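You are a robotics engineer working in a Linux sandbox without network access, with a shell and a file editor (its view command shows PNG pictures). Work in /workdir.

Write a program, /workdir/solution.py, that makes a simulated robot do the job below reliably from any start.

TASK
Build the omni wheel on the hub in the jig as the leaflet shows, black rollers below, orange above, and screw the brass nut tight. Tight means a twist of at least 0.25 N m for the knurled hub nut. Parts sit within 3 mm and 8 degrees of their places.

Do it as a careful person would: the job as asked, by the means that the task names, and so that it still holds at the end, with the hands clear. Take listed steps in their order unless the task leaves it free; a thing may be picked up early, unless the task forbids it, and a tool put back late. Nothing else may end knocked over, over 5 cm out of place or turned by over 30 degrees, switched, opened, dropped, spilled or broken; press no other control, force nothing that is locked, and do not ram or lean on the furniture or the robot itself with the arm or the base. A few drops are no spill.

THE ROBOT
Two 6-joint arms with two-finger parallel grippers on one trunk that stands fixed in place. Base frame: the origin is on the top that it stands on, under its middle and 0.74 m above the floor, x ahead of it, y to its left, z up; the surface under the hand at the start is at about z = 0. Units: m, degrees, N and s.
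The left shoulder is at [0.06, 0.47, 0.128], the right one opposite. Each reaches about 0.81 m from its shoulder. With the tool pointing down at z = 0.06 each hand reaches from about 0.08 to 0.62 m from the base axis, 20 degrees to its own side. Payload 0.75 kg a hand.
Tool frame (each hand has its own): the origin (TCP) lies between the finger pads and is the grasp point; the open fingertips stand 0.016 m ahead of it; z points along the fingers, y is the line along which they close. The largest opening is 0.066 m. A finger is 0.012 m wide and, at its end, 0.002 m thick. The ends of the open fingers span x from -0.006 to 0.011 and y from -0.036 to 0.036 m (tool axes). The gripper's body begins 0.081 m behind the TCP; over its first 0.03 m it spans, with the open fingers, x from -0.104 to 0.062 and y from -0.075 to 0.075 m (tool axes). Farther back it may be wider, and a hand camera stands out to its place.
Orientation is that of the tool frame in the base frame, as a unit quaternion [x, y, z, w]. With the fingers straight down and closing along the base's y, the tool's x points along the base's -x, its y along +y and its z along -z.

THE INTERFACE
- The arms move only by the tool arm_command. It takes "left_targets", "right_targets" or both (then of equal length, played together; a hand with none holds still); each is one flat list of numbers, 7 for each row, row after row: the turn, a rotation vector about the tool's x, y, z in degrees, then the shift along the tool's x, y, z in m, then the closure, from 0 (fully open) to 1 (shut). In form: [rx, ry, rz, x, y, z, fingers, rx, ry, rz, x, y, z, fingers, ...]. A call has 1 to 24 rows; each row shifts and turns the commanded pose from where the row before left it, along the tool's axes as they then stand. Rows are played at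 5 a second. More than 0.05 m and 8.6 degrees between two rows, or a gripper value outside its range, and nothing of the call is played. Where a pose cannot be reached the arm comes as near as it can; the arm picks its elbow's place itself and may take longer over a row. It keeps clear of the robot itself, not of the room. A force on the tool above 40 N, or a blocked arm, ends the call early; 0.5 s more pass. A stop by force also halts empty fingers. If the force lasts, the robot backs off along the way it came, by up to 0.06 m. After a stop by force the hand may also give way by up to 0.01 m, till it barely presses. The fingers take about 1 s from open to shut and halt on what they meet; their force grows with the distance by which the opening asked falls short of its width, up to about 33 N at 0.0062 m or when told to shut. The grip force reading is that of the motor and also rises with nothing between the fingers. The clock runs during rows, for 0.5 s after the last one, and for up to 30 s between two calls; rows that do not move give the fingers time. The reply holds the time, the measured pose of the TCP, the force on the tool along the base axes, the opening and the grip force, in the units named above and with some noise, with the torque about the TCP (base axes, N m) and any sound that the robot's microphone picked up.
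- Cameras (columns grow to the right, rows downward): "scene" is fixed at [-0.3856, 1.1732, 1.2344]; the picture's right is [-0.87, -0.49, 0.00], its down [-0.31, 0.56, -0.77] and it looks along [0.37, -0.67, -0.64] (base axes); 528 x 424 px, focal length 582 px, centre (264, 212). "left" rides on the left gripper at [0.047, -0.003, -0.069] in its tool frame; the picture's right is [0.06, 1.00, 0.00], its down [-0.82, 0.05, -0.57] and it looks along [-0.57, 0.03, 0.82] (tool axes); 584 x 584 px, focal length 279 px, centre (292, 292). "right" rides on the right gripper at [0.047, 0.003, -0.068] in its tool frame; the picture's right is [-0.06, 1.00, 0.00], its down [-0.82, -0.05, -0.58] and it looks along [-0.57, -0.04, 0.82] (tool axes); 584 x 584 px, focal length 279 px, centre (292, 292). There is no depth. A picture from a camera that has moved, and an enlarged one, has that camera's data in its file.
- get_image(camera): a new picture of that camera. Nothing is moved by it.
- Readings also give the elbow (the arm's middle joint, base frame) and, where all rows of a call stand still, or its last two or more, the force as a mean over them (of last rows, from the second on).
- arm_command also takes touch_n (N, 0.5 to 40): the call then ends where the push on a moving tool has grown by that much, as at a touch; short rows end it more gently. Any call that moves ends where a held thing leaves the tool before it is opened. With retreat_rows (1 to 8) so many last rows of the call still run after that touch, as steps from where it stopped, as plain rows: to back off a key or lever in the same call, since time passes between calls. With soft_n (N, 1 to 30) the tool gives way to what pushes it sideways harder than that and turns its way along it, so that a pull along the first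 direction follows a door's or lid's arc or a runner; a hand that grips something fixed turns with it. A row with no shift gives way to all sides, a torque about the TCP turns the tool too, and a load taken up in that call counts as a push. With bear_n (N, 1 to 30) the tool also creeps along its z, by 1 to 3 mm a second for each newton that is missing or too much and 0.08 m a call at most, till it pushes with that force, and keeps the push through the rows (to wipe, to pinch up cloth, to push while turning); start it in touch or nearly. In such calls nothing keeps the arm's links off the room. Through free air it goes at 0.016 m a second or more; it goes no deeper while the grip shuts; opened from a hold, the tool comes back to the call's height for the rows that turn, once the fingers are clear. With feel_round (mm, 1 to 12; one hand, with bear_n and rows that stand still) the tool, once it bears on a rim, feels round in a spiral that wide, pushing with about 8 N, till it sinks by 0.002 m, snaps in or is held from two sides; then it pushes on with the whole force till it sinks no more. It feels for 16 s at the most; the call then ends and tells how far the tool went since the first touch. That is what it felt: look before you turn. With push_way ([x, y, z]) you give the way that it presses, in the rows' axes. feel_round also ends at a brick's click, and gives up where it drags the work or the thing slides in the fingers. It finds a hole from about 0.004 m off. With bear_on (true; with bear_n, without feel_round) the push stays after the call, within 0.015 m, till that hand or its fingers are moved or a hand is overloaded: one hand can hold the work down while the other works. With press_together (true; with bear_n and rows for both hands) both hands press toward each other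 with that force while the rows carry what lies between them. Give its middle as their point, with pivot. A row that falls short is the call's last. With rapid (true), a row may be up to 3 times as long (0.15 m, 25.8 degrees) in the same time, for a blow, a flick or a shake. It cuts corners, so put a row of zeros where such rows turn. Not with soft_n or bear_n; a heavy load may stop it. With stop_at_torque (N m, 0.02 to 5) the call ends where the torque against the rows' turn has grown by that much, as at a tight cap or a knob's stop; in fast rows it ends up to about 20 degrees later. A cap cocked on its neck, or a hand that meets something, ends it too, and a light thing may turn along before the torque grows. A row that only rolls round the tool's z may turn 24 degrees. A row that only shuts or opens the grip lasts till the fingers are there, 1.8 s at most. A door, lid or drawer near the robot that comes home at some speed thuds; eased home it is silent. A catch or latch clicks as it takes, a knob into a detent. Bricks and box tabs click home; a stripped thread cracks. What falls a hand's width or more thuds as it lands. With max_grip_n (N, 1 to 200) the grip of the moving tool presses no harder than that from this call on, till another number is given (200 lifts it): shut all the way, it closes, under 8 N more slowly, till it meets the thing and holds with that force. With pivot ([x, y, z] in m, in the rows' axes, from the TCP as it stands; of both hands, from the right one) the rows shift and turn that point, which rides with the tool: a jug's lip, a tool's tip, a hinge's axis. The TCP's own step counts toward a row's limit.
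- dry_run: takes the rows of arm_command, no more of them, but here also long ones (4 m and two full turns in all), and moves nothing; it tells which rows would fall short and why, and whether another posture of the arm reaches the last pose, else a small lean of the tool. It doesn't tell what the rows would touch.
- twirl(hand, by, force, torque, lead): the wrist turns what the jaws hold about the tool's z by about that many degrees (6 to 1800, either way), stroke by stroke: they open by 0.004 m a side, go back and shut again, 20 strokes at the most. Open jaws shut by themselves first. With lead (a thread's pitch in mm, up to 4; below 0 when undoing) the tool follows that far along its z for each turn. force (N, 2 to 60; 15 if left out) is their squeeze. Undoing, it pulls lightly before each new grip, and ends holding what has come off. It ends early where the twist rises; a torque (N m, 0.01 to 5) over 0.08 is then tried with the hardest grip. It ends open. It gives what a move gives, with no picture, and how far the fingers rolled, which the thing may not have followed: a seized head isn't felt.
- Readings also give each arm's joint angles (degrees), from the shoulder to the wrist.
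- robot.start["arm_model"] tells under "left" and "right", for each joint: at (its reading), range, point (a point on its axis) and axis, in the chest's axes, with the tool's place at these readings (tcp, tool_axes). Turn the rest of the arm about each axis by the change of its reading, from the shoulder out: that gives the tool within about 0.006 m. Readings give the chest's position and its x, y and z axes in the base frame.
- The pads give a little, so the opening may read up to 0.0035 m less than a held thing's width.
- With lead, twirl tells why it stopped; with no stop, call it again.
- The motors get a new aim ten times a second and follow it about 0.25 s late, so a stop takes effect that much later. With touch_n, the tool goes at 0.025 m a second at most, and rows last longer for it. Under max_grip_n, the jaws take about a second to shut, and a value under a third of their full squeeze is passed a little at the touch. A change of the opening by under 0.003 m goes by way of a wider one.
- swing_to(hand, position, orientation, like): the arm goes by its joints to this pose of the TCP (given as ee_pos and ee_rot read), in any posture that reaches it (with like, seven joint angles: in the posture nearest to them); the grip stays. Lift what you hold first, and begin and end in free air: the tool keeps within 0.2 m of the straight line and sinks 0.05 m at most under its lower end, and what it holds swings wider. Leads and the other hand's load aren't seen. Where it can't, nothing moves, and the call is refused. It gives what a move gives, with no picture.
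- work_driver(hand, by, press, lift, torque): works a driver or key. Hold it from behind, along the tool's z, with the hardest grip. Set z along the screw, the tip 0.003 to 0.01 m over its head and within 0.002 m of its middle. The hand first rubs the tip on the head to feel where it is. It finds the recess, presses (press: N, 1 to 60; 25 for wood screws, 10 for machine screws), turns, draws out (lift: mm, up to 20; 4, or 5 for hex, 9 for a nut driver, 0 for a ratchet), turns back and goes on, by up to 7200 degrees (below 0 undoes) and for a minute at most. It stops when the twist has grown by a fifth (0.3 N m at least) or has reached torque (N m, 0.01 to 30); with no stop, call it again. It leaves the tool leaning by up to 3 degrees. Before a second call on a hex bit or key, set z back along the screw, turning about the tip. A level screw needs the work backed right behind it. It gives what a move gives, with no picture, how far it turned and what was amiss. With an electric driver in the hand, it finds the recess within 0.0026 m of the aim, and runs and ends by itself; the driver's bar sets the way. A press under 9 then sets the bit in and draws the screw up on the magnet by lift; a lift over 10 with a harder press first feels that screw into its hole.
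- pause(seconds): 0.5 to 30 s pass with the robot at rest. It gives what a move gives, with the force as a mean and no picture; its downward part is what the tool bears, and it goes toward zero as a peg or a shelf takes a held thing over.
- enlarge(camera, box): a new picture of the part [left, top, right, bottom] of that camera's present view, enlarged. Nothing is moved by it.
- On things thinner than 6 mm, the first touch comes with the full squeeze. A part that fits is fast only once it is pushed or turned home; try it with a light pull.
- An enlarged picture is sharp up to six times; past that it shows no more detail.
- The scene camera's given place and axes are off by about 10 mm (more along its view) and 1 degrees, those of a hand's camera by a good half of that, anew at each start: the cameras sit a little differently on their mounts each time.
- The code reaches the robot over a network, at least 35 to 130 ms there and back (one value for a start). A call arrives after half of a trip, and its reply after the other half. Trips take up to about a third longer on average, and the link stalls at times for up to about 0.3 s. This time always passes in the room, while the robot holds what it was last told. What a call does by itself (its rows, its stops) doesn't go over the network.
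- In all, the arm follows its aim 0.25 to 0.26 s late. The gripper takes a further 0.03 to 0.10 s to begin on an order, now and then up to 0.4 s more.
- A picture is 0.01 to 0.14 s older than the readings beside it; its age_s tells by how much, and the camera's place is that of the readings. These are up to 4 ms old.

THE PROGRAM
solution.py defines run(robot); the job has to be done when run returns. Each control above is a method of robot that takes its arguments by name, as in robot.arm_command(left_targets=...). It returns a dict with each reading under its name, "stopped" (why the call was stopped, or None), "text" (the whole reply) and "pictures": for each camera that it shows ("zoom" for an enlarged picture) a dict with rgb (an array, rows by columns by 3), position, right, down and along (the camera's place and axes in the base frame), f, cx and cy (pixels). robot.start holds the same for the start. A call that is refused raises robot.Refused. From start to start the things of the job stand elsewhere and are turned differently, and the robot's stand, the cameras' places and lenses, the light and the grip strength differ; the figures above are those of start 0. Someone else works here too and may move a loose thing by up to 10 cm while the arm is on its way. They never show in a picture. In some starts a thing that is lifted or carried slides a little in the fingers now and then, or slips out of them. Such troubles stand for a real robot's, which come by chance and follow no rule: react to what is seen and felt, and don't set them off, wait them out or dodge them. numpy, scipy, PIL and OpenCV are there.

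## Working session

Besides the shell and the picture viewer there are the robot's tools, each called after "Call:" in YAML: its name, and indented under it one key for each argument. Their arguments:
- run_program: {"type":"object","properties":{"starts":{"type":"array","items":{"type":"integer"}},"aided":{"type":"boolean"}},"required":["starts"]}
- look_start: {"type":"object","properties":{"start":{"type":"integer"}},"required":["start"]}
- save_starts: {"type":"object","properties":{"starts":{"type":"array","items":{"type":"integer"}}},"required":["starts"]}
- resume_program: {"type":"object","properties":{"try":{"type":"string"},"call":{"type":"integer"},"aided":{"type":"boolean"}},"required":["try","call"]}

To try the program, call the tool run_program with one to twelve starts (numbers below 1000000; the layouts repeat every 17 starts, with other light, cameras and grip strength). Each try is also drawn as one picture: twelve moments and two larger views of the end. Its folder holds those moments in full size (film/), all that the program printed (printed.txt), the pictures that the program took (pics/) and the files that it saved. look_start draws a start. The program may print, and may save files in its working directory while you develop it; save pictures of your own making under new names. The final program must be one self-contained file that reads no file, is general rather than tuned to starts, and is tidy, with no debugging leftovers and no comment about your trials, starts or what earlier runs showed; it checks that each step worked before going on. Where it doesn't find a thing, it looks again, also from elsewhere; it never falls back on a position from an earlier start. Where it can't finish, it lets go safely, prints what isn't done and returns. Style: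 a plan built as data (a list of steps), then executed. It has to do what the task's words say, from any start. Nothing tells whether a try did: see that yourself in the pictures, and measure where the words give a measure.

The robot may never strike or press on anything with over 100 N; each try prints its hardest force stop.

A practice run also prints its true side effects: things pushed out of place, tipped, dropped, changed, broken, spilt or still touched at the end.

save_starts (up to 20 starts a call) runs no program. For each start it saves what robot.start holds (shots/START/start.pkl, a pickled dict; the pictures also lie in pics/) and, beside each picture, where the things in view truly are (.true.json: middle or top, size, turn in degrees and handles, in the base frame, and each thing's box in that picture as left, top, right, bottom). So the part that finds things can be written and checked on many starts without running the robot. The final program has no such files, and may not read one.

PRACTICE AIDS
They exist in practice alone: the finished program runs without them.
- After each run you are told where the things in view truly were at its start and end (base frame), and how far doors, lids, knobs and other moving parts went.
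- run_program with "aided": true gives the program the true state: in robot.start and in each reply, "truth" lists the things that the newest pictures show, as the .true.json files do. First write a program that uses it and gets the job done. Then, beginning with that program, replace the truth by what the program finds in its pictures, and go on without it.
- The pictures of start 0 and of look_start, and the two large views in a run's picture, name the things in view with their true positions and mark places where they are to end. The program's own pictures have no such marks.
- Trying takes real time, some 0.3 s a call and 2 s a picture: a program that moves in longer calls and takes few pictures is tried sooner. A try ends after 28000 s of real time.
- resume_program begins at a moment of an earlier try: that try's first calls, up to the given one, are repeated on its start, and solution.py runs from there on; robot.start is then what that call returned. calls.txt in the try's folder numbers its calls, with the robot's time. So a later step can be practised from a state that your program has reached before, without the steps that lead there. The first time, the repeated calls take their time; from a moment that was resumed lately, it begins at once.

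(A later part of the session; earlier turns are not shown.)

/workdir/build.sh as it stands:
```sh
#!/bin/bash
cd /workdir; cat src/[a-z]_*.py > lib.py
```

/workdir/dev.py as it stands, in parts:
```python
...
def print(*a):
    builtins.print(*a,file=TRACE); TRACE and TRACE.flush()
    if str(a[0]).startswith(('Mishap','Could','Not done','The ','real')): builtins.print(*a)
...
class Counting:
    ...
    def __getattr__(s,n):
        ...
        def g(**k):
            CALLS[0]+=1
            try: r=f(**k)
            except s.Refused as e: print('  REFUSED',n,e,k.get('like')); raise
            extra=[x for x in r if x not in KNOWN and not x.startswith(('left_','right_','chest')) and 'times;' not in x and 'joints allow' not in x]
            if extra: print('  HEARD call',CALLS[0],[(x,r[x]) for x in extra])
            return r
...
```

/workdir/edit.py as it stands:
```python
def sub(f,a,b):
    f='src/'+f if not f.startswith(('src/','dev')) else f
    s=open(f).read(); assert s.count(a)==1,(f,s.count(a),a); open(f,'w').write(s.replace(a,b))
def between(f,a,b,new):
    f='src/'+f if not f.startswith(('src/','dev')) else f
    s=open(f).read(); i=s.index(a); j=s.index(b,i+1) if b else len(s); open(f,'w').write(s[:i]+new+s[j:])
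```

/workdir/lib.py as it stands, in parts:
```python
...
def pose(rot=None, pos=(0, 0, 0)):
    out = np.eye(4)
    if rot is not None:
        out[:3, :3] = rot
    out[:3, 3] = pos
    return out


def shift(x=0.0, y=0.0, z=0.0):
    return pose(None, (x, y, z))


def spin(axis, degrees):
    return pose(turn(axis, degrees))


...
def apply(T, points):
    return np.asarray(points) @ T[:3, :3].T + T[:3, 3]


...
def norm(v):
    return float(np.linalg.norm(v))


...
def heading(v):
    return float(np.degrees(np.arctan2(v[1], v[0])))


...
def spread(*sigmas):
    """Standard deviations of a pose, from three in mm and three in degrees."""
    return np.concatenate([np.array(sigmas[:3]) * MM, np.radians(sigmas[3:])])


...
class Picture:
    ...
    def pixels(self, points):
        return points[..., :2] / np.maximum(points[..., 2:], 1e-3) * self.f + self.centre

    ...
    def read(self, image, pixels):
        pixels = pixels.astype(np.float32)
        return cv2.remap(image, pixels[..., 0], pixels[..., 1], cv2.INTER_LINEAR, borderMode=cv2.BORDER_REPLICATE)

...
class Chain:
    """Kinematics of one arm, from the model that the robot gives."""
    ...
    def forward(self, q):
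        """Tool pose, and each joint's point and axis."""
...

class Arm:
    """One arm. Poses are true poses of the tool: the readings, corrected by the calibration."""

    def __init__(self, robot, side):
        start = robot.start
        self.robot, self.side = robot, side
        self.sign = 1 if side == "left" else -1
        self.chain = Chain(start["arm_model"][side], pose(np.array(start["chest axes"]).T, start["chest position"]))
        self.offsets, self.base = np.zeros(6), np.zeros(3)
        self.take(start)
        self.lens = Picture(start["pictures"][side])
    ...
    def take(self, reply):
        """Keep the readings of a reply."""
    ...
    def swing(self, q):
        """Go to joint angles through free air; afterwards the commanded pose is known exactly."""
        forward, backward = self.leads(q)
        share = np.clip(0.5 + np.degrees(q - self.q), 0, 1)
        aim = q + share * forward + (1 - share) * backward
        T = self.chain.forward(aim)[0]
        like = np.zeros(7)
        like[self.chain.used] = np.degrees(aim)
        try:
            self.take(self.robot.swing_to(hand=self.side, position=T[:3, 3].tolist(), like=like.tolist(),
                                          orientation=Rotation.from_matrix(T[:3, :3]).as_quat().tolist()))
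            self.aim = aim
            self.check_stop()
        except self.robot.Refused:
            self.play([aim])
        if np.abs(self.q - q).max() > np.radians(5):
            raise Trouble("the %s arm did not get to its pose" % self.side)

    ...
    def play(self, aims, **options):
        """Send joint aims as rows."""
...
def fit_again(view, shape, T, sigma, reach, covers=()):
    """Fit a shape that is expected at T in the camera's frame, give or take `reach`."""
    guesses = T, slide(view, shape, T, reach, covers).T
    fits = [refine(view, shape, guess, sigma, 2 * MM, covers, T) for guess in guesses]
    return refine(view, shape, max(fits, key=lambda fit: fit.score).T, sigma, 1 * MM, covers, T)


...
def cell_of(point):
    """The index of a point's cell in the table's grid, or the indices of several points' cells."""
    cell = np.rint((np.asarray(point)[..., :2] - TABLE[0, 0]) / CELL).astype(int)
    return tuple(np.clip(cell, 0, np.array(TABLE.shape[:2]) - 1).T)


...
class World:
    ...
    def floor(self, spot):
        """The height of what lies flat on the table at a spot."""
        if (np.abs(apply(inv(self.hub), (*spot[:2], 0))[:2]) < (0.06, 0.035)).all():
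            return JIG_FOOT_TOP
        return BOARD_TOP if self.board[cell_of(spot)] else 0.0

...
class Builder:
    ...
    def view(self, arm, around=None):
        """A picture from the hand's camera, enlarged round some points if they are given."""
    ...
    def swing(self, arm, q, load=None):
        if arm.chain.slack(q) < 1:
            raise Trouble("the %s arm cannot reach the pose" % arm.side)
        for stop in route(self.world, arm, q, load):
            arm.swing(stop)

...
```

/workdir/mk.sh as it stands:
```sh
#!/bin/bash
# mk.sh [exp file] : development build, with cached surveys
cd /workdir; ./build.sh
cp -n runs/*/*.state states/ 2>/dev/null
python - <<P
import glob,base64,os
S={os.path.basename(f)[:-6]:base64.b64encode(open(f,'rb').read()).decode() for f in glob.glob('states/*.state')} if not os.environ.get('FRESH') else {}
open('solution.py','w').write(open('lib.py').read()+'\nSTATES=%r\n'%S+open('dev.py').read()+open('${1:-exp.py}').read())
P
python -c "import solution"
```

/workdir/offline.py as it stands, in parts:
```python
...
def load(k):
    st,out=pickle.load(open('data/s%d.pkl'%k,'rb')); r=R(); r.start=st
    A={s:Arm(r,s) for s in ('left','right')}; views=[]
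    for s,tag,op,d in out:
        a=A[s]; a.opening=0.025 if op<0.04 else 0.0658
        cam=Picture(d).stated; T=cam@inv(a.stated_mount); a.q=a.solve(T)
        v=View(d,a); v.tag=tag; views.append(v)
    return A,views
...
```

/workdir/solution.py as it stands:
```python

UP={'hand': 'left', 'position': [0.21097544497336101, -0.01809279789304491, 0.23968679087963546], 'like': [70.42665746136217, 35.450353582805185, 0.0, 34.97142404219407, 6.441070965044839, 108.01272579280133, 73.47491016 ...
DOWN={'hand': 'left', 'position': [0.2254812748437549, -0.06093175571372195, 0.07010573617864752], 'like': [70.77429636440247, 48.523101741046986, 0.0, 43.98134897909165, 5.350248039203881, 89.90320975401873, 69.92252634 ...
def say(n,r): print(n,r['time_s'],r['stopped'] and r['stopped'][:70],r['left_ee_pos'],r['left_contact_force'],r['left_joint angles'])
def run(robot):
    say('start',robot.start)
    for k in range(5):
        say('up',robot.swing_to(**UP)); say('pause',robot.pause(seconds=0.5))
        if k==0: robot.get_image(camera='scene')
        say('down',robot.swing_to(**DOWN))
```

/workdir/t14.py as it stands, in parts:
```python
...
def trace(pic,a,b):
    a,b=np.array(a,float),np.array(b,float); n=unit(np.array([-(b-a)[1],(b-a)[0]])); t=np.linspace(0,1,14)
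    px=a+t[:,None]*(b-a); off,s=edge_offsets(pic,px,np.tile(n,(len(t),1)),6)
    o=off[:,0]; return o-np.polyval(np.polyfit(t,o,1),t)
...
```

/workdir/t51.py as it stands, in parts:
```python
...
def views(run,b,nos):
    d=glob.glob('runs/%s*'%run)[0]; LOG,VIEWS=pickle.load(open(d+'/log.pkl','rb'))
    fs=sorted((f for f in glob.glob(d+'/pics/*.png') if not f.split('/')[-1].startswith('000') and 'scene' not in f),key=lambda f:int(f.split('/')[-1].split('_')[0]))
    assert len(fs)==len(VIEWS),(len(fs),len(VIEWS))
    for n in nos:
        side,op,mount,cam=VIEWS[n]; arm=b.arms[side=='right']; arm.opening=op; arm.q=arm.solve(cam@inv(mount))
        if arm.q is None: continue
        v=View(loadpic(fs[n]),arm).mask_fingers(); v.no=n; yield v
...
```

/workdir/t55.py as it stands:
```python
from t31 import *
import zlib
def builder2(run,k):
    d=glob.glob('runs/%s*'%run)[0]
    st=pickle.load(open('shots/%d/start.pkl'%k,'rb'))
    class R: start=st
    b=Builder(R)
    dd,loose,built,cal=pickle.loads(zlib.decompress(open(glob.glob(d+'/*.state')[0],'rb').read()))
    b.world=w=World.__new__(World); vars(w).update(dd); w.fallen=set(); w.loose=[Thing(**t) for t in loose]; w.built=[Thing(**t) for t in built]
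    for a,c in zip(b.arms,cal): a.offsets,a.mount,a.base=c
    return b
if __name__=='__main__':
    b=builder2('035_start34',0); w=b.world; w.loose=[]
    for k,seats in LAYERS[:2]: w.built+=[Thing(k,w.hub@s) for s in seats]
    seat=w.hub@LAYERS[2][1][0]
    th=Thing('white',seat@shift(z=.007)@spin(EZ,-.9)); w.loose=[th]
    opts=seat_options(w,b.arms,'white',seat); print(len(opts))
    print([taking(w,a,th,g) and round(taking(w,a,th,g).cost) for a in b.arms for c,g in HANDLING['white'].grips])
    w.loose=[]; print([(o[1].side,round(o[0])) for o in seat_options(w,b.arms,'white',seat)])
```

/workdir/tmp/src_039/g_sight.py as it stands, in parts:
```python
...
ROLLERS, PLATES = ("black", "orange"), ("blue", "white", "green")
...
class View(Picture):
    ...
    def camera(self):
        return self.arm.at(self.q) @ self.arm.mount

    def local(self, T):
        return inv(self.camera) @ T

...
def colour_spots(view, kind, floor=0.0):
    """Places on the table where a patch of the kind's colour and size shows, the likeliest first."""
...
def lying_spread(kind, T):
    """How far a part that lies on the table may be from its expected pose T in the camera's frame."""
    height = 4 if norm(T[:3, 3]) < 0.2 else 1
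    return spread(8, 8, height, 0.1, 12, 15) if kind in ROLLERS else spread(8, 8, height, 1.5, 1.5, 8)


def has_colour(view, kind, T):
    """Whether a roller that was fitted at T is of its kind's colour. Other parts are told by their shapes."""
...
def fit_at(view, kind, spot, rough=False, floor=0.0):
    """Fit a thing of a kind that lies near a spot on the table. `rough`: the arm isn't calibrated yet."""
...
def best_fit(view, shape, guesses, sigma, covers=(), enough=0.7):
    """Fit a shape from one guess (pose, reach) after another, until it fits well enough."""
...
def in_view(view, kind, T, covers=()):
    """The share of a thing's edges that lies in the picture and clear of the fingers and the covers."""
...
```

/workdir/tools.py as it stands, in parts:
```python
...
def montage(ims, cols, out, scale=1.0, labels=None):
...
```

```bash
cd /workdir; export OMP_NUM_THREADS=1 OPENBLAS_NUM_THREADS=1; python - <<'E'
from edit import *
sub('src/f_arm.py','''        """Go to joint angles through free air; afterwards the commanded pose is known exactly."""
''','''        """Go to joint angles through free air; afterwards the commanded pose is known exactly.

        Short swings are brisk. A stretched arm eases into them, or its motors' effort would read as a collision.
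        """
''')
sub('src/f_arm.py','''        T = self.chain.forward(aim)[0]
        like = np.zeros(7)
''','''        if min(self.q[2], q[2]) < STRETCHED and 2 < np.degrees(np.abs(q - self.q)[:3].max()) < 30:
            self.play(self.aim + np.outer(EASE, aim - self.aim))
        T = self.chain.forward(aim)[0]
        like = np.zeros(7)
''')
sub('src/f_arm.py','''

class Arm:''','''# The elbow's angle under which an arm counts as stretched, and the shares of the way at the rows of a gentle swing.
STRETCHED, EASE = np.radians(50), np.sin(np.linspace(0, np.pi / 2, 11)[1:]) ** 2


class Arm:''')
E
./build.sh; sed -n 1,14p src/f_arm.py
python - <<'E'
import base64,glob
st=base64.b64encode(open('shots/5/start.pkl','rb').read()) if 0 else None
import pickle
s=pickle.load(open('shots/5/start.pkl','rb'))
open('solution.py','w').write(open('lib.py').read()+'''
MODEL=%r
def say(n,r): print(n,r['time_s'],r['stopped'] and r['stopped'][:70],r['left_ee_pos'],r['left_contact_force'],r['left_joint angles'])
def run(robot):
    s=robot.start; a=Arm.__new__(Arm); a.robot,a.side,a.sign=robot,'left',1
    a.chain=Chain(MODEL,pose(np.array(s['chest axes']).T,s['chest position'])); a.offsets,a.base=np.zeros(6),np.zeros(3); a.take(s); a.closure=1.0; a.aim=a.q.copy()
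    a.swing(a.q); down=a.q.copy()
    for up in [[70.497,37.459,35.821,6.291,107.703,73.225]]*4+[[70.497,44,22,6.291,110,73.225]]*2+[[50.352,33.897,53.686,5.883,93.543,80.422]]:
      for n,q in(('up',np.radians(up)),('down',down)):
        if n=='down' and up[0]<60: break
        if up[0]<60: a.swing(np.radians([70.497,37.459,35.821,6.291,107.703,73.225]))
        try: a.swing(q)
        except Trouble as t: print(t)
        say(n,a.reply)
'''%s['arm_model']['left'])
E
python -c "import solution"
```

```text
class Trouble(Exception):
    """A step did not work as planned."""


class Stopped(Trouble):
    """The robot ended a move early."""


FULL_OPENING = 66 * MM
DOWN = np.diag([-1.0, 1.0, -1.0])

# Degrees by which a joint's aim has to lead the joint while it turns forward (first row) or backward:
```

Call:
resume_program:
  try: "040_start56"
  call: 184

```text
start 56: the program ran to its end; ended at 406 s after 29 calls; force stops 0; side effects: omni middle is still touched; picture: runs/042_start56/film.png
truly, at the start (base frame, m): slotted plate middle [0.213, 0.189, 0.006], turned -171.0 degrees; middle plate middle [0.177, -0.058, 0.015], turned 120.0 degrees; cover plate middle [0.455, -0.145, 0.006], turned -78.0 degrees; wheel roller middle [0.286, 0.546, 0.013], turned 35.0 degrees; wheel roller middle [0.524, 0.457, 0.013], turned -103.0 degrees; wheel roller middle [0.331, 0.315, 0.021], turned -17.0 degrees; wheel roller middle [0.067, 0.336, 0.013], turned 132.0 degrees; wheel roller middle [0.405, 0.23, 0.013], turned 180.0 degrees; wheel roller middle [0.385, 0.147, 0.013], turned 158.0 degrees; wheel roller middle [0.393, -0.336, 0.013], turned 112.0 degrees; wheel roller middle [0.549, -0.302, 0.013], turned -178.0 degrees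; wheel roller middle [0.237, -0.385, 0.013], turned 156.0 degrees; wheel roller middle [0.201, -0.255, 0.021], turned 114.0 degrees; wheel roller middle [0.423, -0.026, 0.013], turned 15.0 degrees; wheel roller middle [0.298, -0.416, 0.013], turned -91.0 degrees; knurled hub nut middle [0.484, 0.049, 0.007], turned -158.0 degrees
truly, at the end (base frame, m): slotted plate middle [0.33, 0.04, 0.041], turned -152.0 degrees; middle plate middle [0.332, 0.041, 0.14], turned 150.0 degrees; cover plate middle [0.455, -0.145, 0.006], turned -78.0 degrees; wheel roller middle [0.383, 0.006, 0.044], turned 58.0 degrees; wheel roller middle [0.328, -0.023, 0.044], turned -2.0 degrees; wheel roller middle [0.275, 0.01, 0.044], turned 118.0 degrees; wheel roller middle [0.277, 0.072, 0.044], turned 58.0 degrees; wheel roller middle [0.393, -0.336, 0.013], turned 112.0 degrees; wheel roller middle [0.549, -0.302, 0.013], turned -178.0 degrees; wheel roller middle [0.237, -0.385, 0.013], turned 156.0 degrees; wheel roller middle [0.201, -0.255, 0.021], turned 114.0 degrees; wheel roller middle [0.423, -0.026, 0.013], turned 15.0 degrees; wheel roller middle [0.298, -0.416, 0.013], turned -91.0 degrees; knurled hub nut middle [0.484, 0.049, 0.007], turned -158.0 degrees; hex hub middle [0.33, 0.04, 0.057], turned -90.0 degrees; leaflet middle [0.641, 0.087, 0.133], turned -91.0 degrees
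up 361.1 None [0.2123, -0.0211, 0.2135] [1.7, -7.7, -6.6] [70.5, 37.7, 0.0, 36.1, 6.1, 107.5, 73.2]
down 364.5 None [0.2273, -0.0587, 0.0596] [-4.1, 11.1, -1.0] [70.6, 49.2, 0.0, 44.7, 5.2, 89.4, 70.1]
up 368.0 None [0.2119, -0.0208, 0.2138] [0.8, -2.7, -8.9] [70.6, 38.2, 0.0, 35.3, 6.1, 108.3, 73.3]
down 371.4 None [0.2272, -0.0582, 0.059] [-4.1, 14.7, -2.7] [70.7, 49.3, 0.0, 44.6, 5.0, 89.5, 70.1]
up 374.9 None [0.2116, -0.0212, 0.2135] [2.5, -9.6, -5.1] [70.6, 38.0, 0.0, 35.6, 6.2, 108.1, 73.4]
down 378.4 None [0.2268, -0.0592, 0.0611] [-0.3, -2.4, 1.2] [70.7, 49.3, 0.0, 44.3, 5.0, 89.7, 70.2]
up 381.8 None [0.2117, -0.0212, 0.2144] [4.3, -13.2, -2.8] [70.6, 38.0, 0.0, 35.4, 6.1, 108.1, 73.4]
down 385.4 None [0.228, -0.0586, 0.0613] [-0.7, -0.1, 1.7] [70.6, 49.4, 0.0, 44.0, 5.1, 89.9, 70.5]
up 388.9 None [0.2203, -0.0451, 0.2242] [0.3, -4.4, -8.1] [70.5, 44.8, 0.0, 20.8, 6.3, 110.8, 73.3]
down 392.4 None [0.2271, -0.0595, 0.0614] [1.2, -3.7, 2.5] [70.7, 49.5, 0.0, 43.8, 5.0, 89.9, 70.3]
up 396.0 None [0.2203, -0.0445, 0.2269] [7.0, -22.1, 4.0] [70.5, 44.7, 0.0, 20.6, 6.3, 111.0, 73.6]
down 399.5 None [0.2275, -0.0588, 0.0594] [-1.3, 6.7, 0.0] [70.6, 49.5, 0.0, 44.2, 5.0, 89.7, 70.0]
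up 406.4 None [0.373, 0.0626, 0.1535] [17.0, -20.4, 2.9] [50.2, 34.5, 0.0, 53.4, 5.8, 93.7, 80.3]
```

```bash
cd /workdir; sed -i "s/if x not in KNOWN and/if x not in KNOWN and x!='stops so far' and/" dev.py; FRESH=1 ./mk.sh; cp -r src tmp/src_043
```

```text
(no output)
```

Call:
run_program:
  starts: [55,57,58,59]

```text
start 55: the program ran to its end; ended at 954 s after 514 calls; force stops 0; side effects: none; picture: runs/043_start55/film.png
truly, at the start (base frame, m): slotted plate middle [0.275, 0.175, 0.006], turned -78.0 degrees; middle plate middle [0.13, -0.136, 0.015], turned -79.0 degrees; cover plate middle [0.369, -0.187, 0.006], turned -55.0 degrees; wheel roller middle [0.202, 0.043, 0.013], turned -80.0 degrees; wheel roller middle [0.482, 0.261, 0.013], turned 162.0 degrees; wheel roller middle [0.279, 0.302, 0.021], turned 72.0 degrees; wheel roller middle [0.263, 0.493, 0.013], turned -101.0 degrees; wheel roller middle [0.393, 0.42, 0.018], turned -100.0 degrees; wheel roller middle [0.545, 0.338, 0.013], turned 120.0 degrees; wheel roller middle [0.568, -0.251, 0.013], turned 118.0 degrees; wheel roller middle [0.21, -0.441, 0.018], turned -86.0 degrees; wheel roller middle [0.125, -0.326, 0.016], turned 4.0 degrees; wheel roller middle [0.207, -0.371, 0.021], turned 16.0 degrees; wheel roller middle [0.29, -0.517, 0.013], turned -19.0 degrees; knurled hub nut middle [0.429, 0.138, 0.007], turned -121.0 degrees; hex hub middle [0.33, -0.01, 0.057], turned -90.0 degrees
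truly, at the end (base frame, m): slotted plate middle [0.33, -0.01, 0.041], turned 87.0 degrees; middle plate middle [0.33, -0.01, 0.062], turned 27.0 degrees; cover plate middle [0.33, -0.01, 0.083], turned 88.0 degrees; wheel roller middle [0.334, 0.053, 0.044], turned -3.0 degrees; wheel roller middle [0.383, -0.045, 0.044], turned -123.0 degrees; wheel roller middle [0.328, -0.073, 0.044], turned 177.0 degrees; wheel roller middle [0.275, -0.039, 0.044], turned 117.0 degrees; wheel roller middle [0.277, 0.023, 0.044], turned 57.0 degrees; wheel roller middle [0.386, 0.019, 0.044], turned 117.0 degrees; wheel roller middle [0.358, -0.066, 0.074], turned -153.0 degrees; wheel roller middle [0.364, 0.043, 0.074], turned -33.0 degrees; wheel roller middle [0.295, -0.062, 0.074], turned -33.0 degrees; wheel roller middle [0.393, -0.013, 0.074], turned -94.0 degrees; wheel roller middle [0.268, -0.007, 0.074], turned 87.0 degrees; wheel roller middle [0.302, 0.046, 0.074], turned 27.0 degrees; knurled hub nut middle [0.33, -0.01, 0.096], turned 0.0 degrees
Mishap: the black part is not where it was
The nut is down and took a twist of 0.59 N m.
The wheel is built and the nut is tight.
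real 1348 s

start 57: the program ran to its end; ended at 876 s after 425 calls; force stops 0; side effects: none; picture: runs/043_start57/film.png
truly, at the start (base frame, m): slotted plate middle [0.378, 0.181, 0.006], turned -105.0 degrees; middle plate middle [0.164, -0.149, 0.015], turned -122.0 degrees; cover plate middle [0.524, -0.272, 0.006], turned 80.0 degrees; wheel roller middle [0.262, 0.466, 0.013], turned -78.0 degrees; wheel roller middle [0.176, 0.003, 0.013], turned 10.0 degrees; wheel roller middle [0.475, 0.309, 0.013], turned -158.0 degrees; wheel roller middle [0.07, 0.248, 0.013], turned -85.0 degrees; wheel roller middle [0.236, 0.346, 0.021], turned -39.0 degrees; wheel roller middle [0.492, 0.409, 0.013], turned -14.0 degrees; wheel roller middle [0.312, -0.178, 0.013], turned 99.0 degrees; wheel roller middle [0.091, -0.317, 0.013], turned -98.0 degrees; wheel roller middle [0.396, -0.17, 0.013], turned 128.0 degrees; wheel roller middle [0.334, -0.473, 0.013], turned -141.0 degrees; wheel roller middle [0.36, -0.067, 0.018], turned 8.0 degrees; wheel roller middle [0.336, -0.257, 0.013], turned -167.0 degrees; knurled hub nut middle [0.469, 0.038, 0.007], turned -133.0 degrees
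truly, at the end (base frame, m): slotted plate middle [0.33, -0.01, 0.041], turned 88.0 degrees; middle plate middle [0.33, -0.01, 0.062], turned 149.0 degrees; cover plate middle [0.33, -0.01, 0.083], turned 88.0 degrees; wheel roller middle [0.275, -0.039, 0.044], turned -62.0 degrees; wheel roller middle [0.328, -0.072, 0.044], turned -2.0 degrees; wheel roller middle [0.383, -0.043, 0.044], turned 58.0 degrees; wheel roller middle [0.332, 0.053, 0.044], turned -2.0 degrees; wheel roller middle [0.385, 0.019, 0.044], turned -62.0 degrees; wheel roller middle [0.277, 0.023, 0.044], turned -122.0 degrees; wheel roller middle [0.36, -0.065, 0.074], turned 28.0 degrees; wheel roller middle [0.363, 0.043, 0.074], turned -32.0 degrees; wheel roller middle [0.393, -0.012, 0.074], turned 89.0 degrees; wheel roller middle [0.298, -0.064, 0.074], turned 148.0 degrees; wheel roller middle [0.3, 0.045, 0.074], turned 28.0 degrees; wheel roller middle [0.267, -0.009, 0.074], turned -91.0 degrees; knurled hub nut middle [0.33, -0.01, 0.096], turned 92.0 degrees
The nut is down and took a twist of 0.52 N m.
The wheel is built and the nut is tight.
real 1191 s

start 58: the program ran to its end; ended at 995 s after 491 calls; force stops 0; side effects: none; picture: runs/043_start58/film.png
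truly, at the start (base frame, m): slotted plate middle [0.135, 0.177, 0.006], turned -84.0 degrees; middle plate middle [0.189, -0.193, 0.015], turned 88.0 degrees; cover plate middle [0.506, -0.232, 0.006], turned -32.0 degrees; wheel roller middle [0.256, 0.471, 0.013], turned -122.0 degrees; wheel roller middle [0.396, 0.402, 0.013], turned 16.0 degrees; wheel roller middle [0.396, 0.289, 0.013], turned -97.0 degrees; wheel roller middle [0.283, 0.235, 0.013], turned -160.0 degrees; wheel roller middle [0.169, 0.066, 0.013], turned 175.0 degrees; wheel roller middle [0.353, -0.502, 0.013], turned -155.0 degrees; wheel roller middle [0.041, -0.338, 0.013], turned -49.0 degrees; wheel roller middle [0.472, -0.425, 0.013], turned -137.0 degrees; wheel roller middle [0.264, -0.471, 0.013], turned -137.0 degrees; wheel roller middle [0.139, 0.002, 0.013], turned -152.0 degrees; wheel roller middle [0.246, -0.363, 0.021], turned -167.0 degrees; knurled hub nut middle [0.368, 0.118, 0.007], turned 101.0 degrees; hex hub middle [0.28, -0.01, 0.057], turned -90.0 degrees
truly, at the end (base frame, m): slotted plate middle [0.28, -0.01, 0.041], turned 148.0 degrees; middle plate middle [0.28, -0.01, 0.062], turned -153.0 degrees; cover plate middle [0.28, -0.01, 0.083], turned -33.0 degrees; wheel roller middle [0.335, 0.019, 0.044], turned 118.0 degrees; wheel roller middle [0.282, 0.052, 0.044], turned -2.0 degrees; wheel roller middle [0.224, -0.039, 0.044], turned -62.0 degrees; wheel roller middle [0.333, -0.044, 0.044], turned -122.0 degrees; wheel roller middle [0.227, 0.024, 0.044], turned 58.0 degrees; wheel roller middle [0.277, -0.073, 0.044], turned -2.0 degrees; wheel roller middle [0.309, -0.065, 0.074], turned -153.0 degrees; wheel roller middle [0.314, 0.043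, 0.074], turned 148.0 degrees; wheel roller middle [0.218, -0.007, 0.074], turned -93.0 degrees; wheel roller middle [0.246, -0.062, 0.074], turned -33.0 degrees; wheel roller middle [0.343, -0.013, 0.074], turned 87.0 degrees; wheel roller middle [0.252, 0.046, 0.074], turned -153.0 degrees; knurled hub nut middle [0.28, -0.01, 0.096], turned 60.0 degrees
Mishap: the orange part is not where it was
The nut is down and took a twist of 0.52 N m.
The wheel is built and the nut is tight.
real 1442 s

start 59: the program ran to its end; ended at 795 s after 414 calls; force stops 0; side effects: none; picture: runs/043_start59/film.png
truly, at the start (base frame, m): slotted plate middle [0.176, 0.094, 0.006], turned -128.0 degrees; middle plate middle [0.117, -0.181, 0.015], turned -61.0 degrees; cover plate middle [0.505, -0.219, 0.006], turned -86.0 degrees; wheel roller middle [0.269, 0.482, 0.013], turned -110.0 degrees; wheel roller middle [0.423, 0.459, 0.013], turned 138.0 degrees; wheel roller middle [0.437, 0.142, 0.013], turned 67.0 degrees; wheel roller middle [0.219, 0.362, 0.021], turned -53.0 degrees; wheel roller middle [0.446, 0.058, 0.013], turned 145.0 degrees; wheel roller middle [0.226, 0.259, 0.013], turned 166.0 degrees; wheel roller middle [0.441, -0.48, 0.013], turned 13.0 degrees; wheel roller middle [0.306, -0.129, 0.013], turned -129.0 degrees; wheel roller middle [0.383, -0.104, 0.013], turned -68.0 degrees; wheel roller middle [0.265, -0.496, 0.013], turned -130.0 degrees; wheel roller middle [0.281, -0.228, 0.013], turned -17.0 degrees; wheel roller middle [0.466, -0.397, 0.013], turned -69.0 degrees; knurled hub nut middle [0.329, 0.119, 0.007], turned 30.0 degrees
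truly, at the end (base frame, m): slotted plate middle [0.33, -0.01, 0.041], turned 147.0 degrees; middle plate middle [0.33, -0.01, 0.062], turned -153.0 degrees; cover plate middle [0.33, -0.01, 0.083], turned 147.0 degrees; wheel roller middle [0.386, 0.019, 0.044], turned 116.0 degrees; wheel roller middle [0.333, 0.052, 0.044], turned 177.0 degrees; wheel roller middle [0.278, 0.024, 0.044], turned 57.0 degrees; wheel roller middle [0.383, -0.044, 0.044], turned 57.0 degrees; wheel roller middle [0.327, -0.073, 0.044], turned 177.0 degrees; wheel roller middle [0.274, -0.039, 0.044], turned 117.0 degrees; wheel roller middle [0.267, -0.008, 0.074], turned 88.0 degrees; wheel roller middle [0.301, 0.046, 0.074], turned -153.0 degrees; wheel roller middle [0.365, 0.043, 0.074], turned -32.0 degrees; wheel roller middle [0.359, -0.066, 0.074], turned -153.0 degrees; wheel roller middle [0.295, -0.062, 0.074], turned -33.0 degrees; wheel roller middle [0.393, -0.012, 0.074], turned -92.0 degrees; knurled hub nut middle [0.33, -0.01, 0.096], turned -32.0 degrees
Mishap: the black part cannot be taken as planned
The nut is down and took a twist of 0.52 N m.
The wheel is built and the nut is tight.
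real 1123 s
```

```bash
cd /workdir; cat > sumr.sh <<'E'
for f in runs/$1*/trace.txt; do echo "== $f seats $(grep -c '^SEAT' $f) relays $(grep -c '^RELAY' $f) m $(grep -c '^    m' $f) P $(grep -c '^    P' $f) nut $(grep -c '^   nut' $f) search $(grep -c '^  search' $f)"; grep "NOT-IN\|Mishap\|Could\|search\|REFUSED" $f | cut -c1-160; grep '^   judge' $f | grep -v NOT-IN | awk '{n=NF; s=$(n-3); if ($(n-2)>s) s=$(n-2); if (s<0.62 || $(n-1)<0.55) print}' | cut -c1-140; done
E
bash sumr.sh 043; bash sumr.sh 040; grep '^SEAT\|^RELAY\|Mishap\|search' runs/043_start55/trace.txt | cut -c1-120
```

```text
== runs/043_start55/trace.txt seats 17 relays 0 m 29 P 14 nut 7 search 2
Mishap: the black part is not where it was
   judge v90 orange None 0.31 0.48 0.89 NOT-IN
  search orange v91-106 missing 1
   judge v107 orange None 0.28 0.47 0.89 NOT-IN
  search orange v108-122 missing 0
== runs/043_start57/trace.txt seats 16 relays 2 m 27 P 16 nut 7 search 0
== runs/043_start58/trace.txt seats 19 relays 1 m 34 P 16 nut 8 search 0
Mishap: the orange part is not where it was
   judge v85 orange [ -0.5   0.5   1.6  -0.2 -10.    0.3] 0.63 0.73 0.80 NOT-IN
   judge v90 orange [ -0.4   0.2   1.2  -0.2 -10.9   0.5] 0.66 0.71 0.83 NOT-IN
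   judge v62 white [ 0.5 -0.1 -1.9 -0.1 -0.5  0.7] 0.84 0.85 0.54 OK
== runs/043_start59/trace.txt seats 17 relays 1 m 28 P 12 nut 7 search 0
Mishap: the black part cannot be taken as planned
== runs/040_start52/trace.txt seats 17 relays 3 m 26 P 16 nut 6 search 1
Mishap: the green part is not where it was
  search green v98-102 missing 0
== runs/040_start53/trace.txt seats 16 relays 3 m 28 P 19 nut 6 search 0
== runs/040_start54/trace.txt seats 17 relays 1 m 37 P 15 nut 6 search 0
  REFUSED swing_to it found no way there; nothing moved [59.49322584453436, 38.48731239588637, 0.0, 28.680955139678474, 0.9556040134867647, 104.62893069213582, 
Mishap: the nut part is not where it was
== runs/040_start56/trace.txt seats 18 relays 2 m 30 P 15 nut 7 search 0
Mishap: the left arm was stopped: stopped (left hand): the force on the tool passed its limit at 40 N (the readings are from after the stop); the commanded pose
   judge v104 green [-0.7  0.1  4.1 -1.3  3.5 -0.8] 0.61 0.81 0.76 NOT-IN
SEAT blue left cost 9 from [276.1 173.8  -0.8] lean 8/8 v24 call 54 t193
SEAT black left cost 2 from [199.4  40.3  11.7] lean 1/0 v33 call 81 t254
SEAT black left cost 3 from [391.9 421.4  12.8] lean 29/0 v38 call 98 t287
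SEAT black left cost 2 from [259.1 494.   12.5] lean 0/0 v43 call 115 t324
SEAT black left cost 12 from [276.8 303.7  18. ] lean 6/10 v47 call 129 t358
SEAT black left cost 13 from [479.8 258.1  12.6] lean 14/16 v51 call 145 t398
Mishap: the black part is not where it was
SEAT black left cost 11 from [463.2 341.1  11.7] lean 8/10 v53 call 154 t418
SEAT black left cost 14 from [544.2 337.7  12.6] lean 9/8 v57 call 168 t449
SEAT white right cost 3 from [ 129.4 -136.3    0.3] lean 8/8 v62 call 189 t505
SEAT orange right cost 5 from [ 293.7 -511.7   12.6] lean 9/8 v70 call 214 t565
SEAT orange right cost 2 from [ 208.6 -366.5   22.2] lean 0/0 v74 call 230 t610
SEAT orange right cost 4 from [ 519.3 -451.3   12.5] lean 1/0 v78 call 244 t645
SEAT orange right cost 6 from [ 571.1 -241.4   15.3] lean 9/8 v82 call 259 t679
SEAT orange right cost 16 from [ 126.4 -325.7   14.2] lean 16/8 v86 call 276 t718
  search orange v91-106 missing 1
  search orange v108-122 missing 0
SEAT orange right cost 27 from [ 211.4 -436.6   17.1] lean 30/10 v123 call 388 t909
SEAT green right cost 4 from [ 369.5 -183.7    1.1] lean 8/8 v128 call 405 t969
SEAT nut left cost 7 from [426.1 143.5   3.1] lean 1/0 v134 call 424 t1027
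```

```bash
cd /workdir; export OMP_NUM_THREADS=1 OPENBLAS_NUM_THREADS=1; cat t51.py | head -20; sed -n '/^LOOKS/,/^def fit_fallen/p' src/g_sight.py
```

```text
from t31 import *
import time,re
def views(run,b,nos):
    d=glob.glob('runs/%s*'%run)[0]; LOG,VIEWS=pickle.load(open(d+'/log.pkl','rb'))
    fs=sorted((f for f in glob.glob(d+'/pics/*.png') if not f.split('/')[-1].startswith('000') and 'scene' not in f),key=lambda f:int(f.split('/')[-1].split('_')[0]))
    assert len(fs)==len(VIEWS),(len(fs),len(VIEWS))
    for n in nos:
        side,op,mount,cam=VIEWS[n]; arm=b.arms[side=='right']; arm.opening=op; arm.q=arm.solve(cam@inv(mount))
        if arm.q is None: continue
        v=View(loadpic(fs[n]),arm).mask_fingers(); v.no=n; yield v
if __name__=='__main__':
    np.set_printoptions(precision=0,suppress=True,linewidth=200)
    b=builder('031_start14'); w=b.world
    for kind,seats in LAYERS[:2]: w.built+=[Thing(kind,w.hub@s) for s in seats]
    for v in views('032_start14',b,range(42,76)):
        for spot in colour_spots(v,'white'):
            if w.barred[cell_of(spot)]: continue
            cov=w.covers(v); iv=in_view(v,'white',v.local(shift(*spot,0)),cov)
            if iv<0.5: continue
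            t=time.time(); f0=fit_at(v,'white',spot); f=fit_leaning(v,'white',spot,cov); T=v.camera@f.T
LOOKS = {
    "jig": Looks(10 * MM, 40 * MM, 0.45, 0.0, 180, 18, 0.55),
    "blue": Looks(10 * MM, 70 * MM, 0.3, 0.0, 60, 8, 0.55),
    "white": Looks(20 * MM, 70 * MM, 0.35, 0.0, 60, 8, 0.5),
    "green": Looks(10 * MM, 70 * MM, 0.3, 0.0, 60, 8, 0.55),
    "black": Looks(15 * MM, 12 * MM, 0.4, ROLLER_RADIUS, 180, 10, 0.55),
    "orange": Looks(15 * MM, 12 * MM, 0.4, ROLLER_RADIUS, 180, 10, 0.55),
    "nut": Looks(10 * MM, 20 * MM, 0.15, 0.0, 360, 1, 0.55),
}


def table_colour(samples):
    """The table's colour among log colours: the coolest large patch that is neither dark nor vivid."""
    light, warm, green = samples.mean(1), samples[:, 0] - samples[:, 2], samples @ (-0.5, 1, -0.5)
    dull = (light > np.percentile(light, 80) - 0.7) & (warm > -0.6) & (green < 0.2)
    if dull.sum() > 20:
        samples = samples[dull & (np.abs(warm - np.percentile(warm[dull], 15, method="nearest")) < 0.09)]
    return np.median(samples, 0)


class View(Picture):
    """A picture from a hand's camera, with the fingers masked out."""

    def __init__(self, data, arm):
        super().__init__(data)
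        self.arm, self.q, self.opening = arm, arm.q, arm.opening
        self._colours = None

    def mask_fingers(self):
        mask = np.zeros(self.blind.shape, np.uint8)
        for corners in finger_corners(self.opening):
            hull = cv2.convexHull(np.int32(self.pixels(apply(inv(self.arm.mount), corners))))
            cv2.fillConvexPoly(mask, hull, 1)
            cv2.polylines(mask, [hull], True, 1, int(2 * (2 + 0.006 * self.f)))
        self.blind = mask > 0
        return self

    @property
    def camera(self):
        return self.arm.at(self.q) @ self.arm.mount

    def local(self, T):
        return inv(self.camera) @ T

    def from_above(self, image, height):
        """An image laid on the table's grid at a height, and which cells the picture shows from near by."""
        back, eye = inv(self.camera), self.camera[:3, 3]
        lens = np.array([[self.f, 0, self.centre[0]], [0, self.f, self.centre[1]], [0, 0, 1]])
        plane = np.column_stack([back[:3, 1] * CELL, back[:3, 0] * CELL, apply(back, (*TABLE[0, 0], height))])
        laid, shown = (cv2.warpPerspective(layer.astype(np.float32), lens @ plane, TABLE.shape[1::-1],
                                           flags=cv2.INTER_LINEAR | cv2.WARP_INVERSE_MAP)
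                       for layer in (image, ~self.blind))
        x, y, z = TABLE_X[:, None] - eye[0], TABLE_Y[None] - eye[1], height - eye[2]
        ahead = x * back[2, 0] + y * back[2, 1] + z * back[2, 2]
        return laid, (shown > 0.99) & (ahead > 0.03) & (x * x + y * y + z * z < 0.5 ** 2)

    def colours(self):
        """Masks of each kind's colour, judged against the colour of the table."""
        if self._colours is None:
            log = np.log(cv2.GaussianBlur(self.rgb.astype(np.float32), (0, 0), 1.0) + 8)
            laid, shown = self.from_above(log, 0.0)
            samples = laid[shown & (TABLE[..., 0] > 0.08) & (TABLE[..., 0] < 0.5) & (np.abs(TABLE[..., 1]) < 0.6)]
            samples = samples if len(samples) > 200 else log[~self.blind]
            r, g, b = np.moveaxis(log - table_colour(samples), 2, 0)
            light, warm, green = (r + g + b) / 3, r - b, g - (r + b) / 2
            plain = (warm < 0.5) & (np.abs(green) < 0.12)
            self._colours = {
                "table": (np.abs(warm) < 0.09) & (np.abs(green) < 0.05) & (light > -0.8),
                "wood": (warm > 0.5) & (r - g < 0.55) & (light > -0.6),
                "paper": plain & (warm > 0.08) & (light > -0.25),
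                "jig": plain & ((warm > 0.1) | (light < -0.7)),
                "blue": (warm < -0.25) & (green < 0.15),
                "white": plain & ((warm > 0.08) | (light > 0.3)) & (light > -0.7),
                "green": (green > 0.25) & (warm < 0.3),
                "black": plain & (warm > -0.05) & (light < -0.45),
                "orange": (warm > 0.7) & (r - g > 0.55),
                "nut": (warm > 0.4) & (r - g < 0.55) & (green > 0.06),
            }
        return self._colours


def patch_sum(image, radius):
    size = 2 * int(round(0.88 * radius / CELL)) + 1
    return cv2.boxFilter(image.astype(np.float32), -1, (size, size), normalize=False)


def colour_spots(view, kind, floor=0.0):
    """Places on the table where a patch of the kind's colour and size shows, the likeliest first."""
    looks = LOOKS[kind]
    colour, shown = view.from_above(view.colours()[kind], floor + looks.height)
    radii = looks.radius + millimetres([0, 14, 26])
    (inner, near, far), areas = ([patch_sum(layer, r) for r in radii] for layer in (colour * shown, shown))
    match = inner / max(areas[0].max(), 1) - (far - near) / np.maximum(areas[2] - areas[1], 1)
    spots = []
    while match.max() > looks.fill and len(spots) < (12 if kind in ROLLERS else 3):
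        row, col = np.unravel_index(match.argmax(), match.shape)
        spots.append(TABLE[row, col])
        cv2.circle(match, (int(col), int(row)), int(1.6 * looks.radius / CELL), 0, -1)
    return spots


def lying_spread(kind, T):
    """How far a part that lies on the table may be from its expected pose T in the camera's frame."""
    height = 4 if norm(T[:3, 3]) < 0.2 else 1
    return spread(8, 8, height, 0.1, 12, 15) if kind in ROLLERS else spread(8, 8, height, 1.5, 1.5, 8)


def has_colour(view, kind, T):
    """Whether a roller that was fitted at T is of its kind's colour. Other parts are told by their shapes."""
    if kind not in ROLLERS:
        return True
    pixels = view.pixels(apply(T, SKINS[kind] * 0.55))
    pixels = pixels[view.shows(pixels)]
    return len(pixels) > 0 and view.read(view.colours()[kind].astype(np.float32), pixels[None]).mean() > 0.5


def fit_at(view, kind, spot, rough=False, floor=0.0):
    """Fit a thing of a kind that lies near a spot on the table. `rough`: the arm isn't calibrated yet."""
    looks, shape = LOOKS[kind], SHAPES[kind]
    guesses = []
    for scale in (0.92, 1.0, 1.08) if rough else (1.0,):
        for yaw in looks.yaws:
            T = view.local(pose(turn(EZ, yaw), (*spot, floor + looks.rest)))
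            guesses.append(slide(view, shape, pose(T[:3, :3], scale * T[:3, 3]), looks.reach))
    guesses.sort(key=lambda guess: -guess.score)
    sigma = spread(20, 20, 20, 4, 4, 10) if rough else lying_spread(kind, guesses[0].T)
    fits = [refine(view, shape, guess.T, sigma, 3 * MM) for guess in guesses[:3 if looks.turns > 1 else 1]]
    fit = refine(view, shape, max(fits, key=lambda fit: fit.score).T, sigma, 1.5 * MM)
    return fit_lying(view, kind, fit.T, 3 * MM) if kind in ROLLERS and 0.4 < fit.score < 0.7 else fit


def fit_fallen(view, kind, spot, floor, covers):
```

```bash
cd /workdir; export OMP_NUM_THREADS=1 OPENBLAS_NUM_THREADS=1; cat > t61.py <<'E'
from t55 import *
from t51 import views
np.set_printoptions(precision=0,suppress=True,linewidth=200)
b=builder2('043_start55',4); w=b.world
P=np.array([.2114,-.4366,.018]); good=[]
for v in views('043_start55',b,list(range(4,24))+list(range(62,124))):
    iv=in_view(v,'orange',v.local(shift(*P)),[])
    if iv<0.3 or norm(v.camera[:3,3]-P)>0.45: continue
    sp=[s for s in colour_spots(v,'orange') if norm(s-P[:2])<0.03]
    o=''
    if sp:
        f=fit_at(v,'orange',sp[0],floor=w.floor(sp[0])); T=v.camera@f.T
        o='floor %.3f barred %s s%.2f %s yaw %.0f tilt %.0f col %s'%(w.floor(sp[0]),w.barred[cell_of(sp[0])],f.score,T[:3,3]/MM,heading(T[:3,0]),np.degrees(np.arcsin(T[2,0])),has_colour(v,'orange',f.T))
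    print(v.no,'iv %.2f d %.2f'%(iv,norm(v.camera[:3,3]-P)),[s/MM for s in sp],o)
    px=v.pixels(apply(inv(v.camera),P[None]))[0].astype(int)
    im=np.pad(v.rgb,((60,60),(60,60),(0,0)))[max(px[1],0):px[1]+120,max(px[0],0):px[0]+120]
    if im.shape[:2]==(120,120): good.append((v.no,cv2.resize(im,(240,240))))
from tools import montage
montage([g[1] for g in good],6,'tmp/m1.png',1.0,labels=[g[0] for g in good])
E
python t61.py; sed -n '/^def fit_lying/,/^def /p' src/g_sight.py
```

```text
11 iv 1.00 d 0.29 [array([ 207., -441.]), array([ 210., -459.])] floor 0.000 barred False s0.64 [ 208. -443.   14.] yaw 85 tilt -29 col True
12 iv 0.44 d 0.33 [] 
74 iv 1.00 d 0.15 [array([ 213., -441.])] floor 0.000 barred False s0.38 [ 213. -435.   20.] yaw 69 tilt 8 col True
86 iv 0.35 d 0.20 [] 
105 iv 1.00 d 0.26 [array([ 213., -432.]), array([ 210., -450.])] floor 0.000 barred False s0.59 [ 212. -435.   13.] yaw 93 tilt -10 col True
122 iv 1.00 d 0.25 [array([ 210., -432.]), array([ 213., -450.])] floor 0.000 barred False s0.60 [ 211. -436.   14.] yaw 94 tilt -15 col True
123 iv 1.00 d 0.13 [array([ 210., -432.]), array([ 213., -450.])] floor 0.000 barred False s0.87 [ 214. -437.   22.] yaw 94 tilt 34 col True
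def fit_lying(view, kind, T, reach, covers=()):
    """Fit a loose part that is expected at T. A roller may have one end up on something."""
    turns = [(0, 0), (0, 15), (0, -15), (20, 0), (-20, 0)][:None if kind in ROLLERS else 1]
    guesses = [(T @ spin(EZ, yaw) @ spin(EY, tilt), reach) for tilt, yaw in turns]
    return best_fit(view, SHAPES[kind], guesses, lying_spread(kind, T), covers)


def in_view(view, kind, T, covers=()):
```

View /workdir/tmp/m1.png

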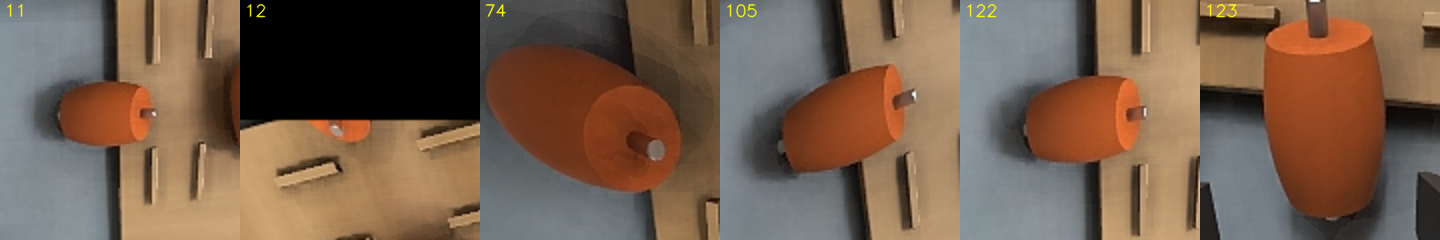

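```bash
cd /workdir; export OMP_NUM_THREADS=1 OPENBLAS_NUM_THREADS=1; sed -n '/^def slide/,$p' src/c_vision.py; cat > t62.py <<'E'
from t55 import *
from t51 import views
from tools import montage,draw
np.set_printoptions(precision=0,suppress=True,linewidth=200)
b=builder2('043_start55',4); w=b.world
v=next(views('043_start55',b,[123])); f=fit_at(v,'orange',np.array([.21,-.432])); T0=v.camera@f.T
def d(v,f): T=v.camera@f.T; return 's%.2f %s yaw %.0f tilt %.0f'%(f.score,T[:3,3]/MM,heading(T[:3,0]),np.degrees(np.arcsin(T[2,0])))
for v in views('043_start55',b,[11,74,105,122]):
    f=fit_again(v,SHAPES['orange'],v.local(T0),spread(8,8,4,.1,12,15),10*MM); print(v.no,'true start',d(v,f))
    sp=[s for s in colour_spots(v,'orange') if norm(s-T0[:2,3])<0.03][0]; f=fit_at(v,'orange',sp); print('   now',d(v,f))
E
python t62.py
```

```text
def slide(pic, shape, T, reach, covers=()):
    """Move a shape across the picture, by up to `reach` metres, to where its edges match best."""
    points, pixels, normals = visible_edges(pic, shape, T, covers, 200)
    if len(points) < 8:
        return Fit(T)
    middle = apply(T, points.mean(0))
    radius = reach * pic.f / middle[2]
    step = max(1, int(radius / 14))
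    layers = pic.slopes(max(1.5, float(step)))
    way = np.rint(np.arctan2(normals[:, 1], normals[:, 0]) / np.pi * 8).astype(int) % 8
    grid = np.arange(-int(radius / step + 1), int(radius / step + 1) + 1) * step
    cell = np.rint(pixels).astype(int)
    cols = np.clip(cell[:, :1] + grid, 0, pic.size[0] - 1)
    rows = np.clip(cell[:, 1:] + grid, 0, pic.size[1] - 1)
    match = layers[way[:, None, None], rows[:, :, None], cols[:, None, :]].mean(0)
    match *= 1 - 0.15 * (grid[:, None] ** 2 + grid[None] ** 2) / grid[-1] ** 2
    row, col = np.unravel_index(match.argmax(), match.shape)
    move = np.array([grid[col], grid[row], 0.0]) * middle[2] / pic.f
    return Fit(pose(T[:3, :3], T[:3, 3] + move), float(match.max()), len(points))


def refine(pic, shape, T, sigma, reach=2.5 * MM, covers=(), prior=None):
    """Fit a shape's edges to the picture's, held to the prior pose by `sigma` (own frame)."""
    prior = T if prior is None else prior
    stiff = np.diag(1 / np.asarray(sigma) ** 2)
    fit = Fit(T)
    for shrink in (1.0, 0.6, 0.35, 0.2, 0.0, 0.0):
        points, pixels, normals = visible_edges(pic, shape, T, covers, 300 if shrink else 900)
        if len(points) < 8:
            return Fit(T)
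        scale = pic.f / np.median(apply(T, points)[:, 2])
        fine = max(0.9, 0.25 * MM * scale)
        width = max(fine, shrink * reach * scale)
        offsets, strength = edge_offsets(pic, pixels, normals, 2.5 * width)
        for _ in range(3):
            seen = apply(T, points)
            miss = offsets - np.einsum("ij,ij->i", pic.pixels(seen) - pixels, normals)[:, None]
            like = strength * np.exp(-0.5 * (miss / width) ** 2)
            pick = like.argmax(1)[:, None]
            miss, weight = np.take_along_axis(miss, pick, 1)[:, 0], like.max(1)
            pull = np.column_stack([normals, -np.einsum("ij,ij->i", normals, seen[:, :2] / seen[:, 2:])])
            pull = (pull * pic.f / seen[:, 2:]) @ T[:3, :3]
            jac = np.hstack([pull, np.cross(points, pull)])
            info = (jac.T * weight) @ jac / (4 * width ** 2)
            push = jac.T @ (weight * miss) / (4 * width ** 2) + stiff @ untwist(inv(T) @ prior)
            T = T @ twist(np.linalg.solve(info + stiff, push))
        fit = Fit(T, float(weight.mean()), len(points), info)
    return fit
11 true start s0.90 [ 208. -444.   18.] yaw 93 tilt 34
   now s0.64 [ 208. -443.   14.] yaw 85 tilt -29
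74 true start s0.87 [ 211. -439.   21.] yaw 94 tilt 34
   now s0.38 [ 213. -435.   20.] yaw 69 tilt 8
105 true start s0.89 [ 212. -437.   20.] yaw 94 tilt 34
   now s0.59 [ 212. -435.   13.] yaw 93 tilt -10
122 true start s0.88 [ 211. -437.   20.] yaw 95 tilt 35
   now s0.60 [ 211. -436.   14.] yaw 94 tilt -15
```

```bash
cd /workdir; export OMP_NUM_THREADS=1 OPENBLAS_NUM_THREADS=1; sed -n '/^def fit_again/,/^def fit_lying/p' src/g_sight.py; python - <<'E'
from edit import *
between('src/g_sight.py','''    turns = [(0, 0), (0, 15), (0, -15), (20, 0), (-20, 0)]''','''

def in_view(''','''    turns = [np.eye(4)]
    if kind in ROLLERS:
        tilted = np.degrees(np.arcsin((view.camera @ T)[2, 0]))
        turns += [spin(EZ, 15), spin(EZ, -15), *(spin(EY, tilted - tilt) for tilt in (18, -18, 35, -35))]
    return best_fit(view, SHAPES[kind], [(T @ turned, reach) for turned in turns], lying_spread(kind, T), covers)
''') if 0 else None
E
cat edit.py
```

```text
def fit_again(view, shape, T, sigma, reach, covers=()):
    """Fit a shape that is expected at T in the camera's frame, give or take `reach`."""
    guesses = T, slide(view, shape, T, reach, covers).T
    fits = [refine(view, shape, guess, sigma, 2 * MM, covers, T) for guess in guesses]
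    return refine(view, shape, max(fits, key=lambda fit: fit.score).T, sigma, 1 * MM, covers, T)


def best_fit(view, shape, guesses, sigma, covers=(), enough=0.7):
    """Fit a shape from one guess (pose, reach) after another, until it fits well enough."""
    best = None
    for T, reach in guesses:
        fit = fit_again(view, shape, T, sigma, reach, covers)
        best = fit if best is None or fit.score > best.score else best
        if best.score > enough:
            break
    return best


def fit_lying(view, kind, T, reach, covers=()):
def sub(f,a,b):
    f='src/'+f if not f.startswith(('src/','dev')) else f
    s=open(f).read(); assert s.count(a)==1,(f,s.count(a),a); open(f,'w').write(s.replace(a,b))
def between(f,a,b,new):
    f='src/'+f if not f.startswith(('src/','dev')) else f
    s=open(f).read(); i=s.index(a); j=s.index(b,i+1) if b else len(s); open(f,'w').write(s[:i]+new+s[j:])
```

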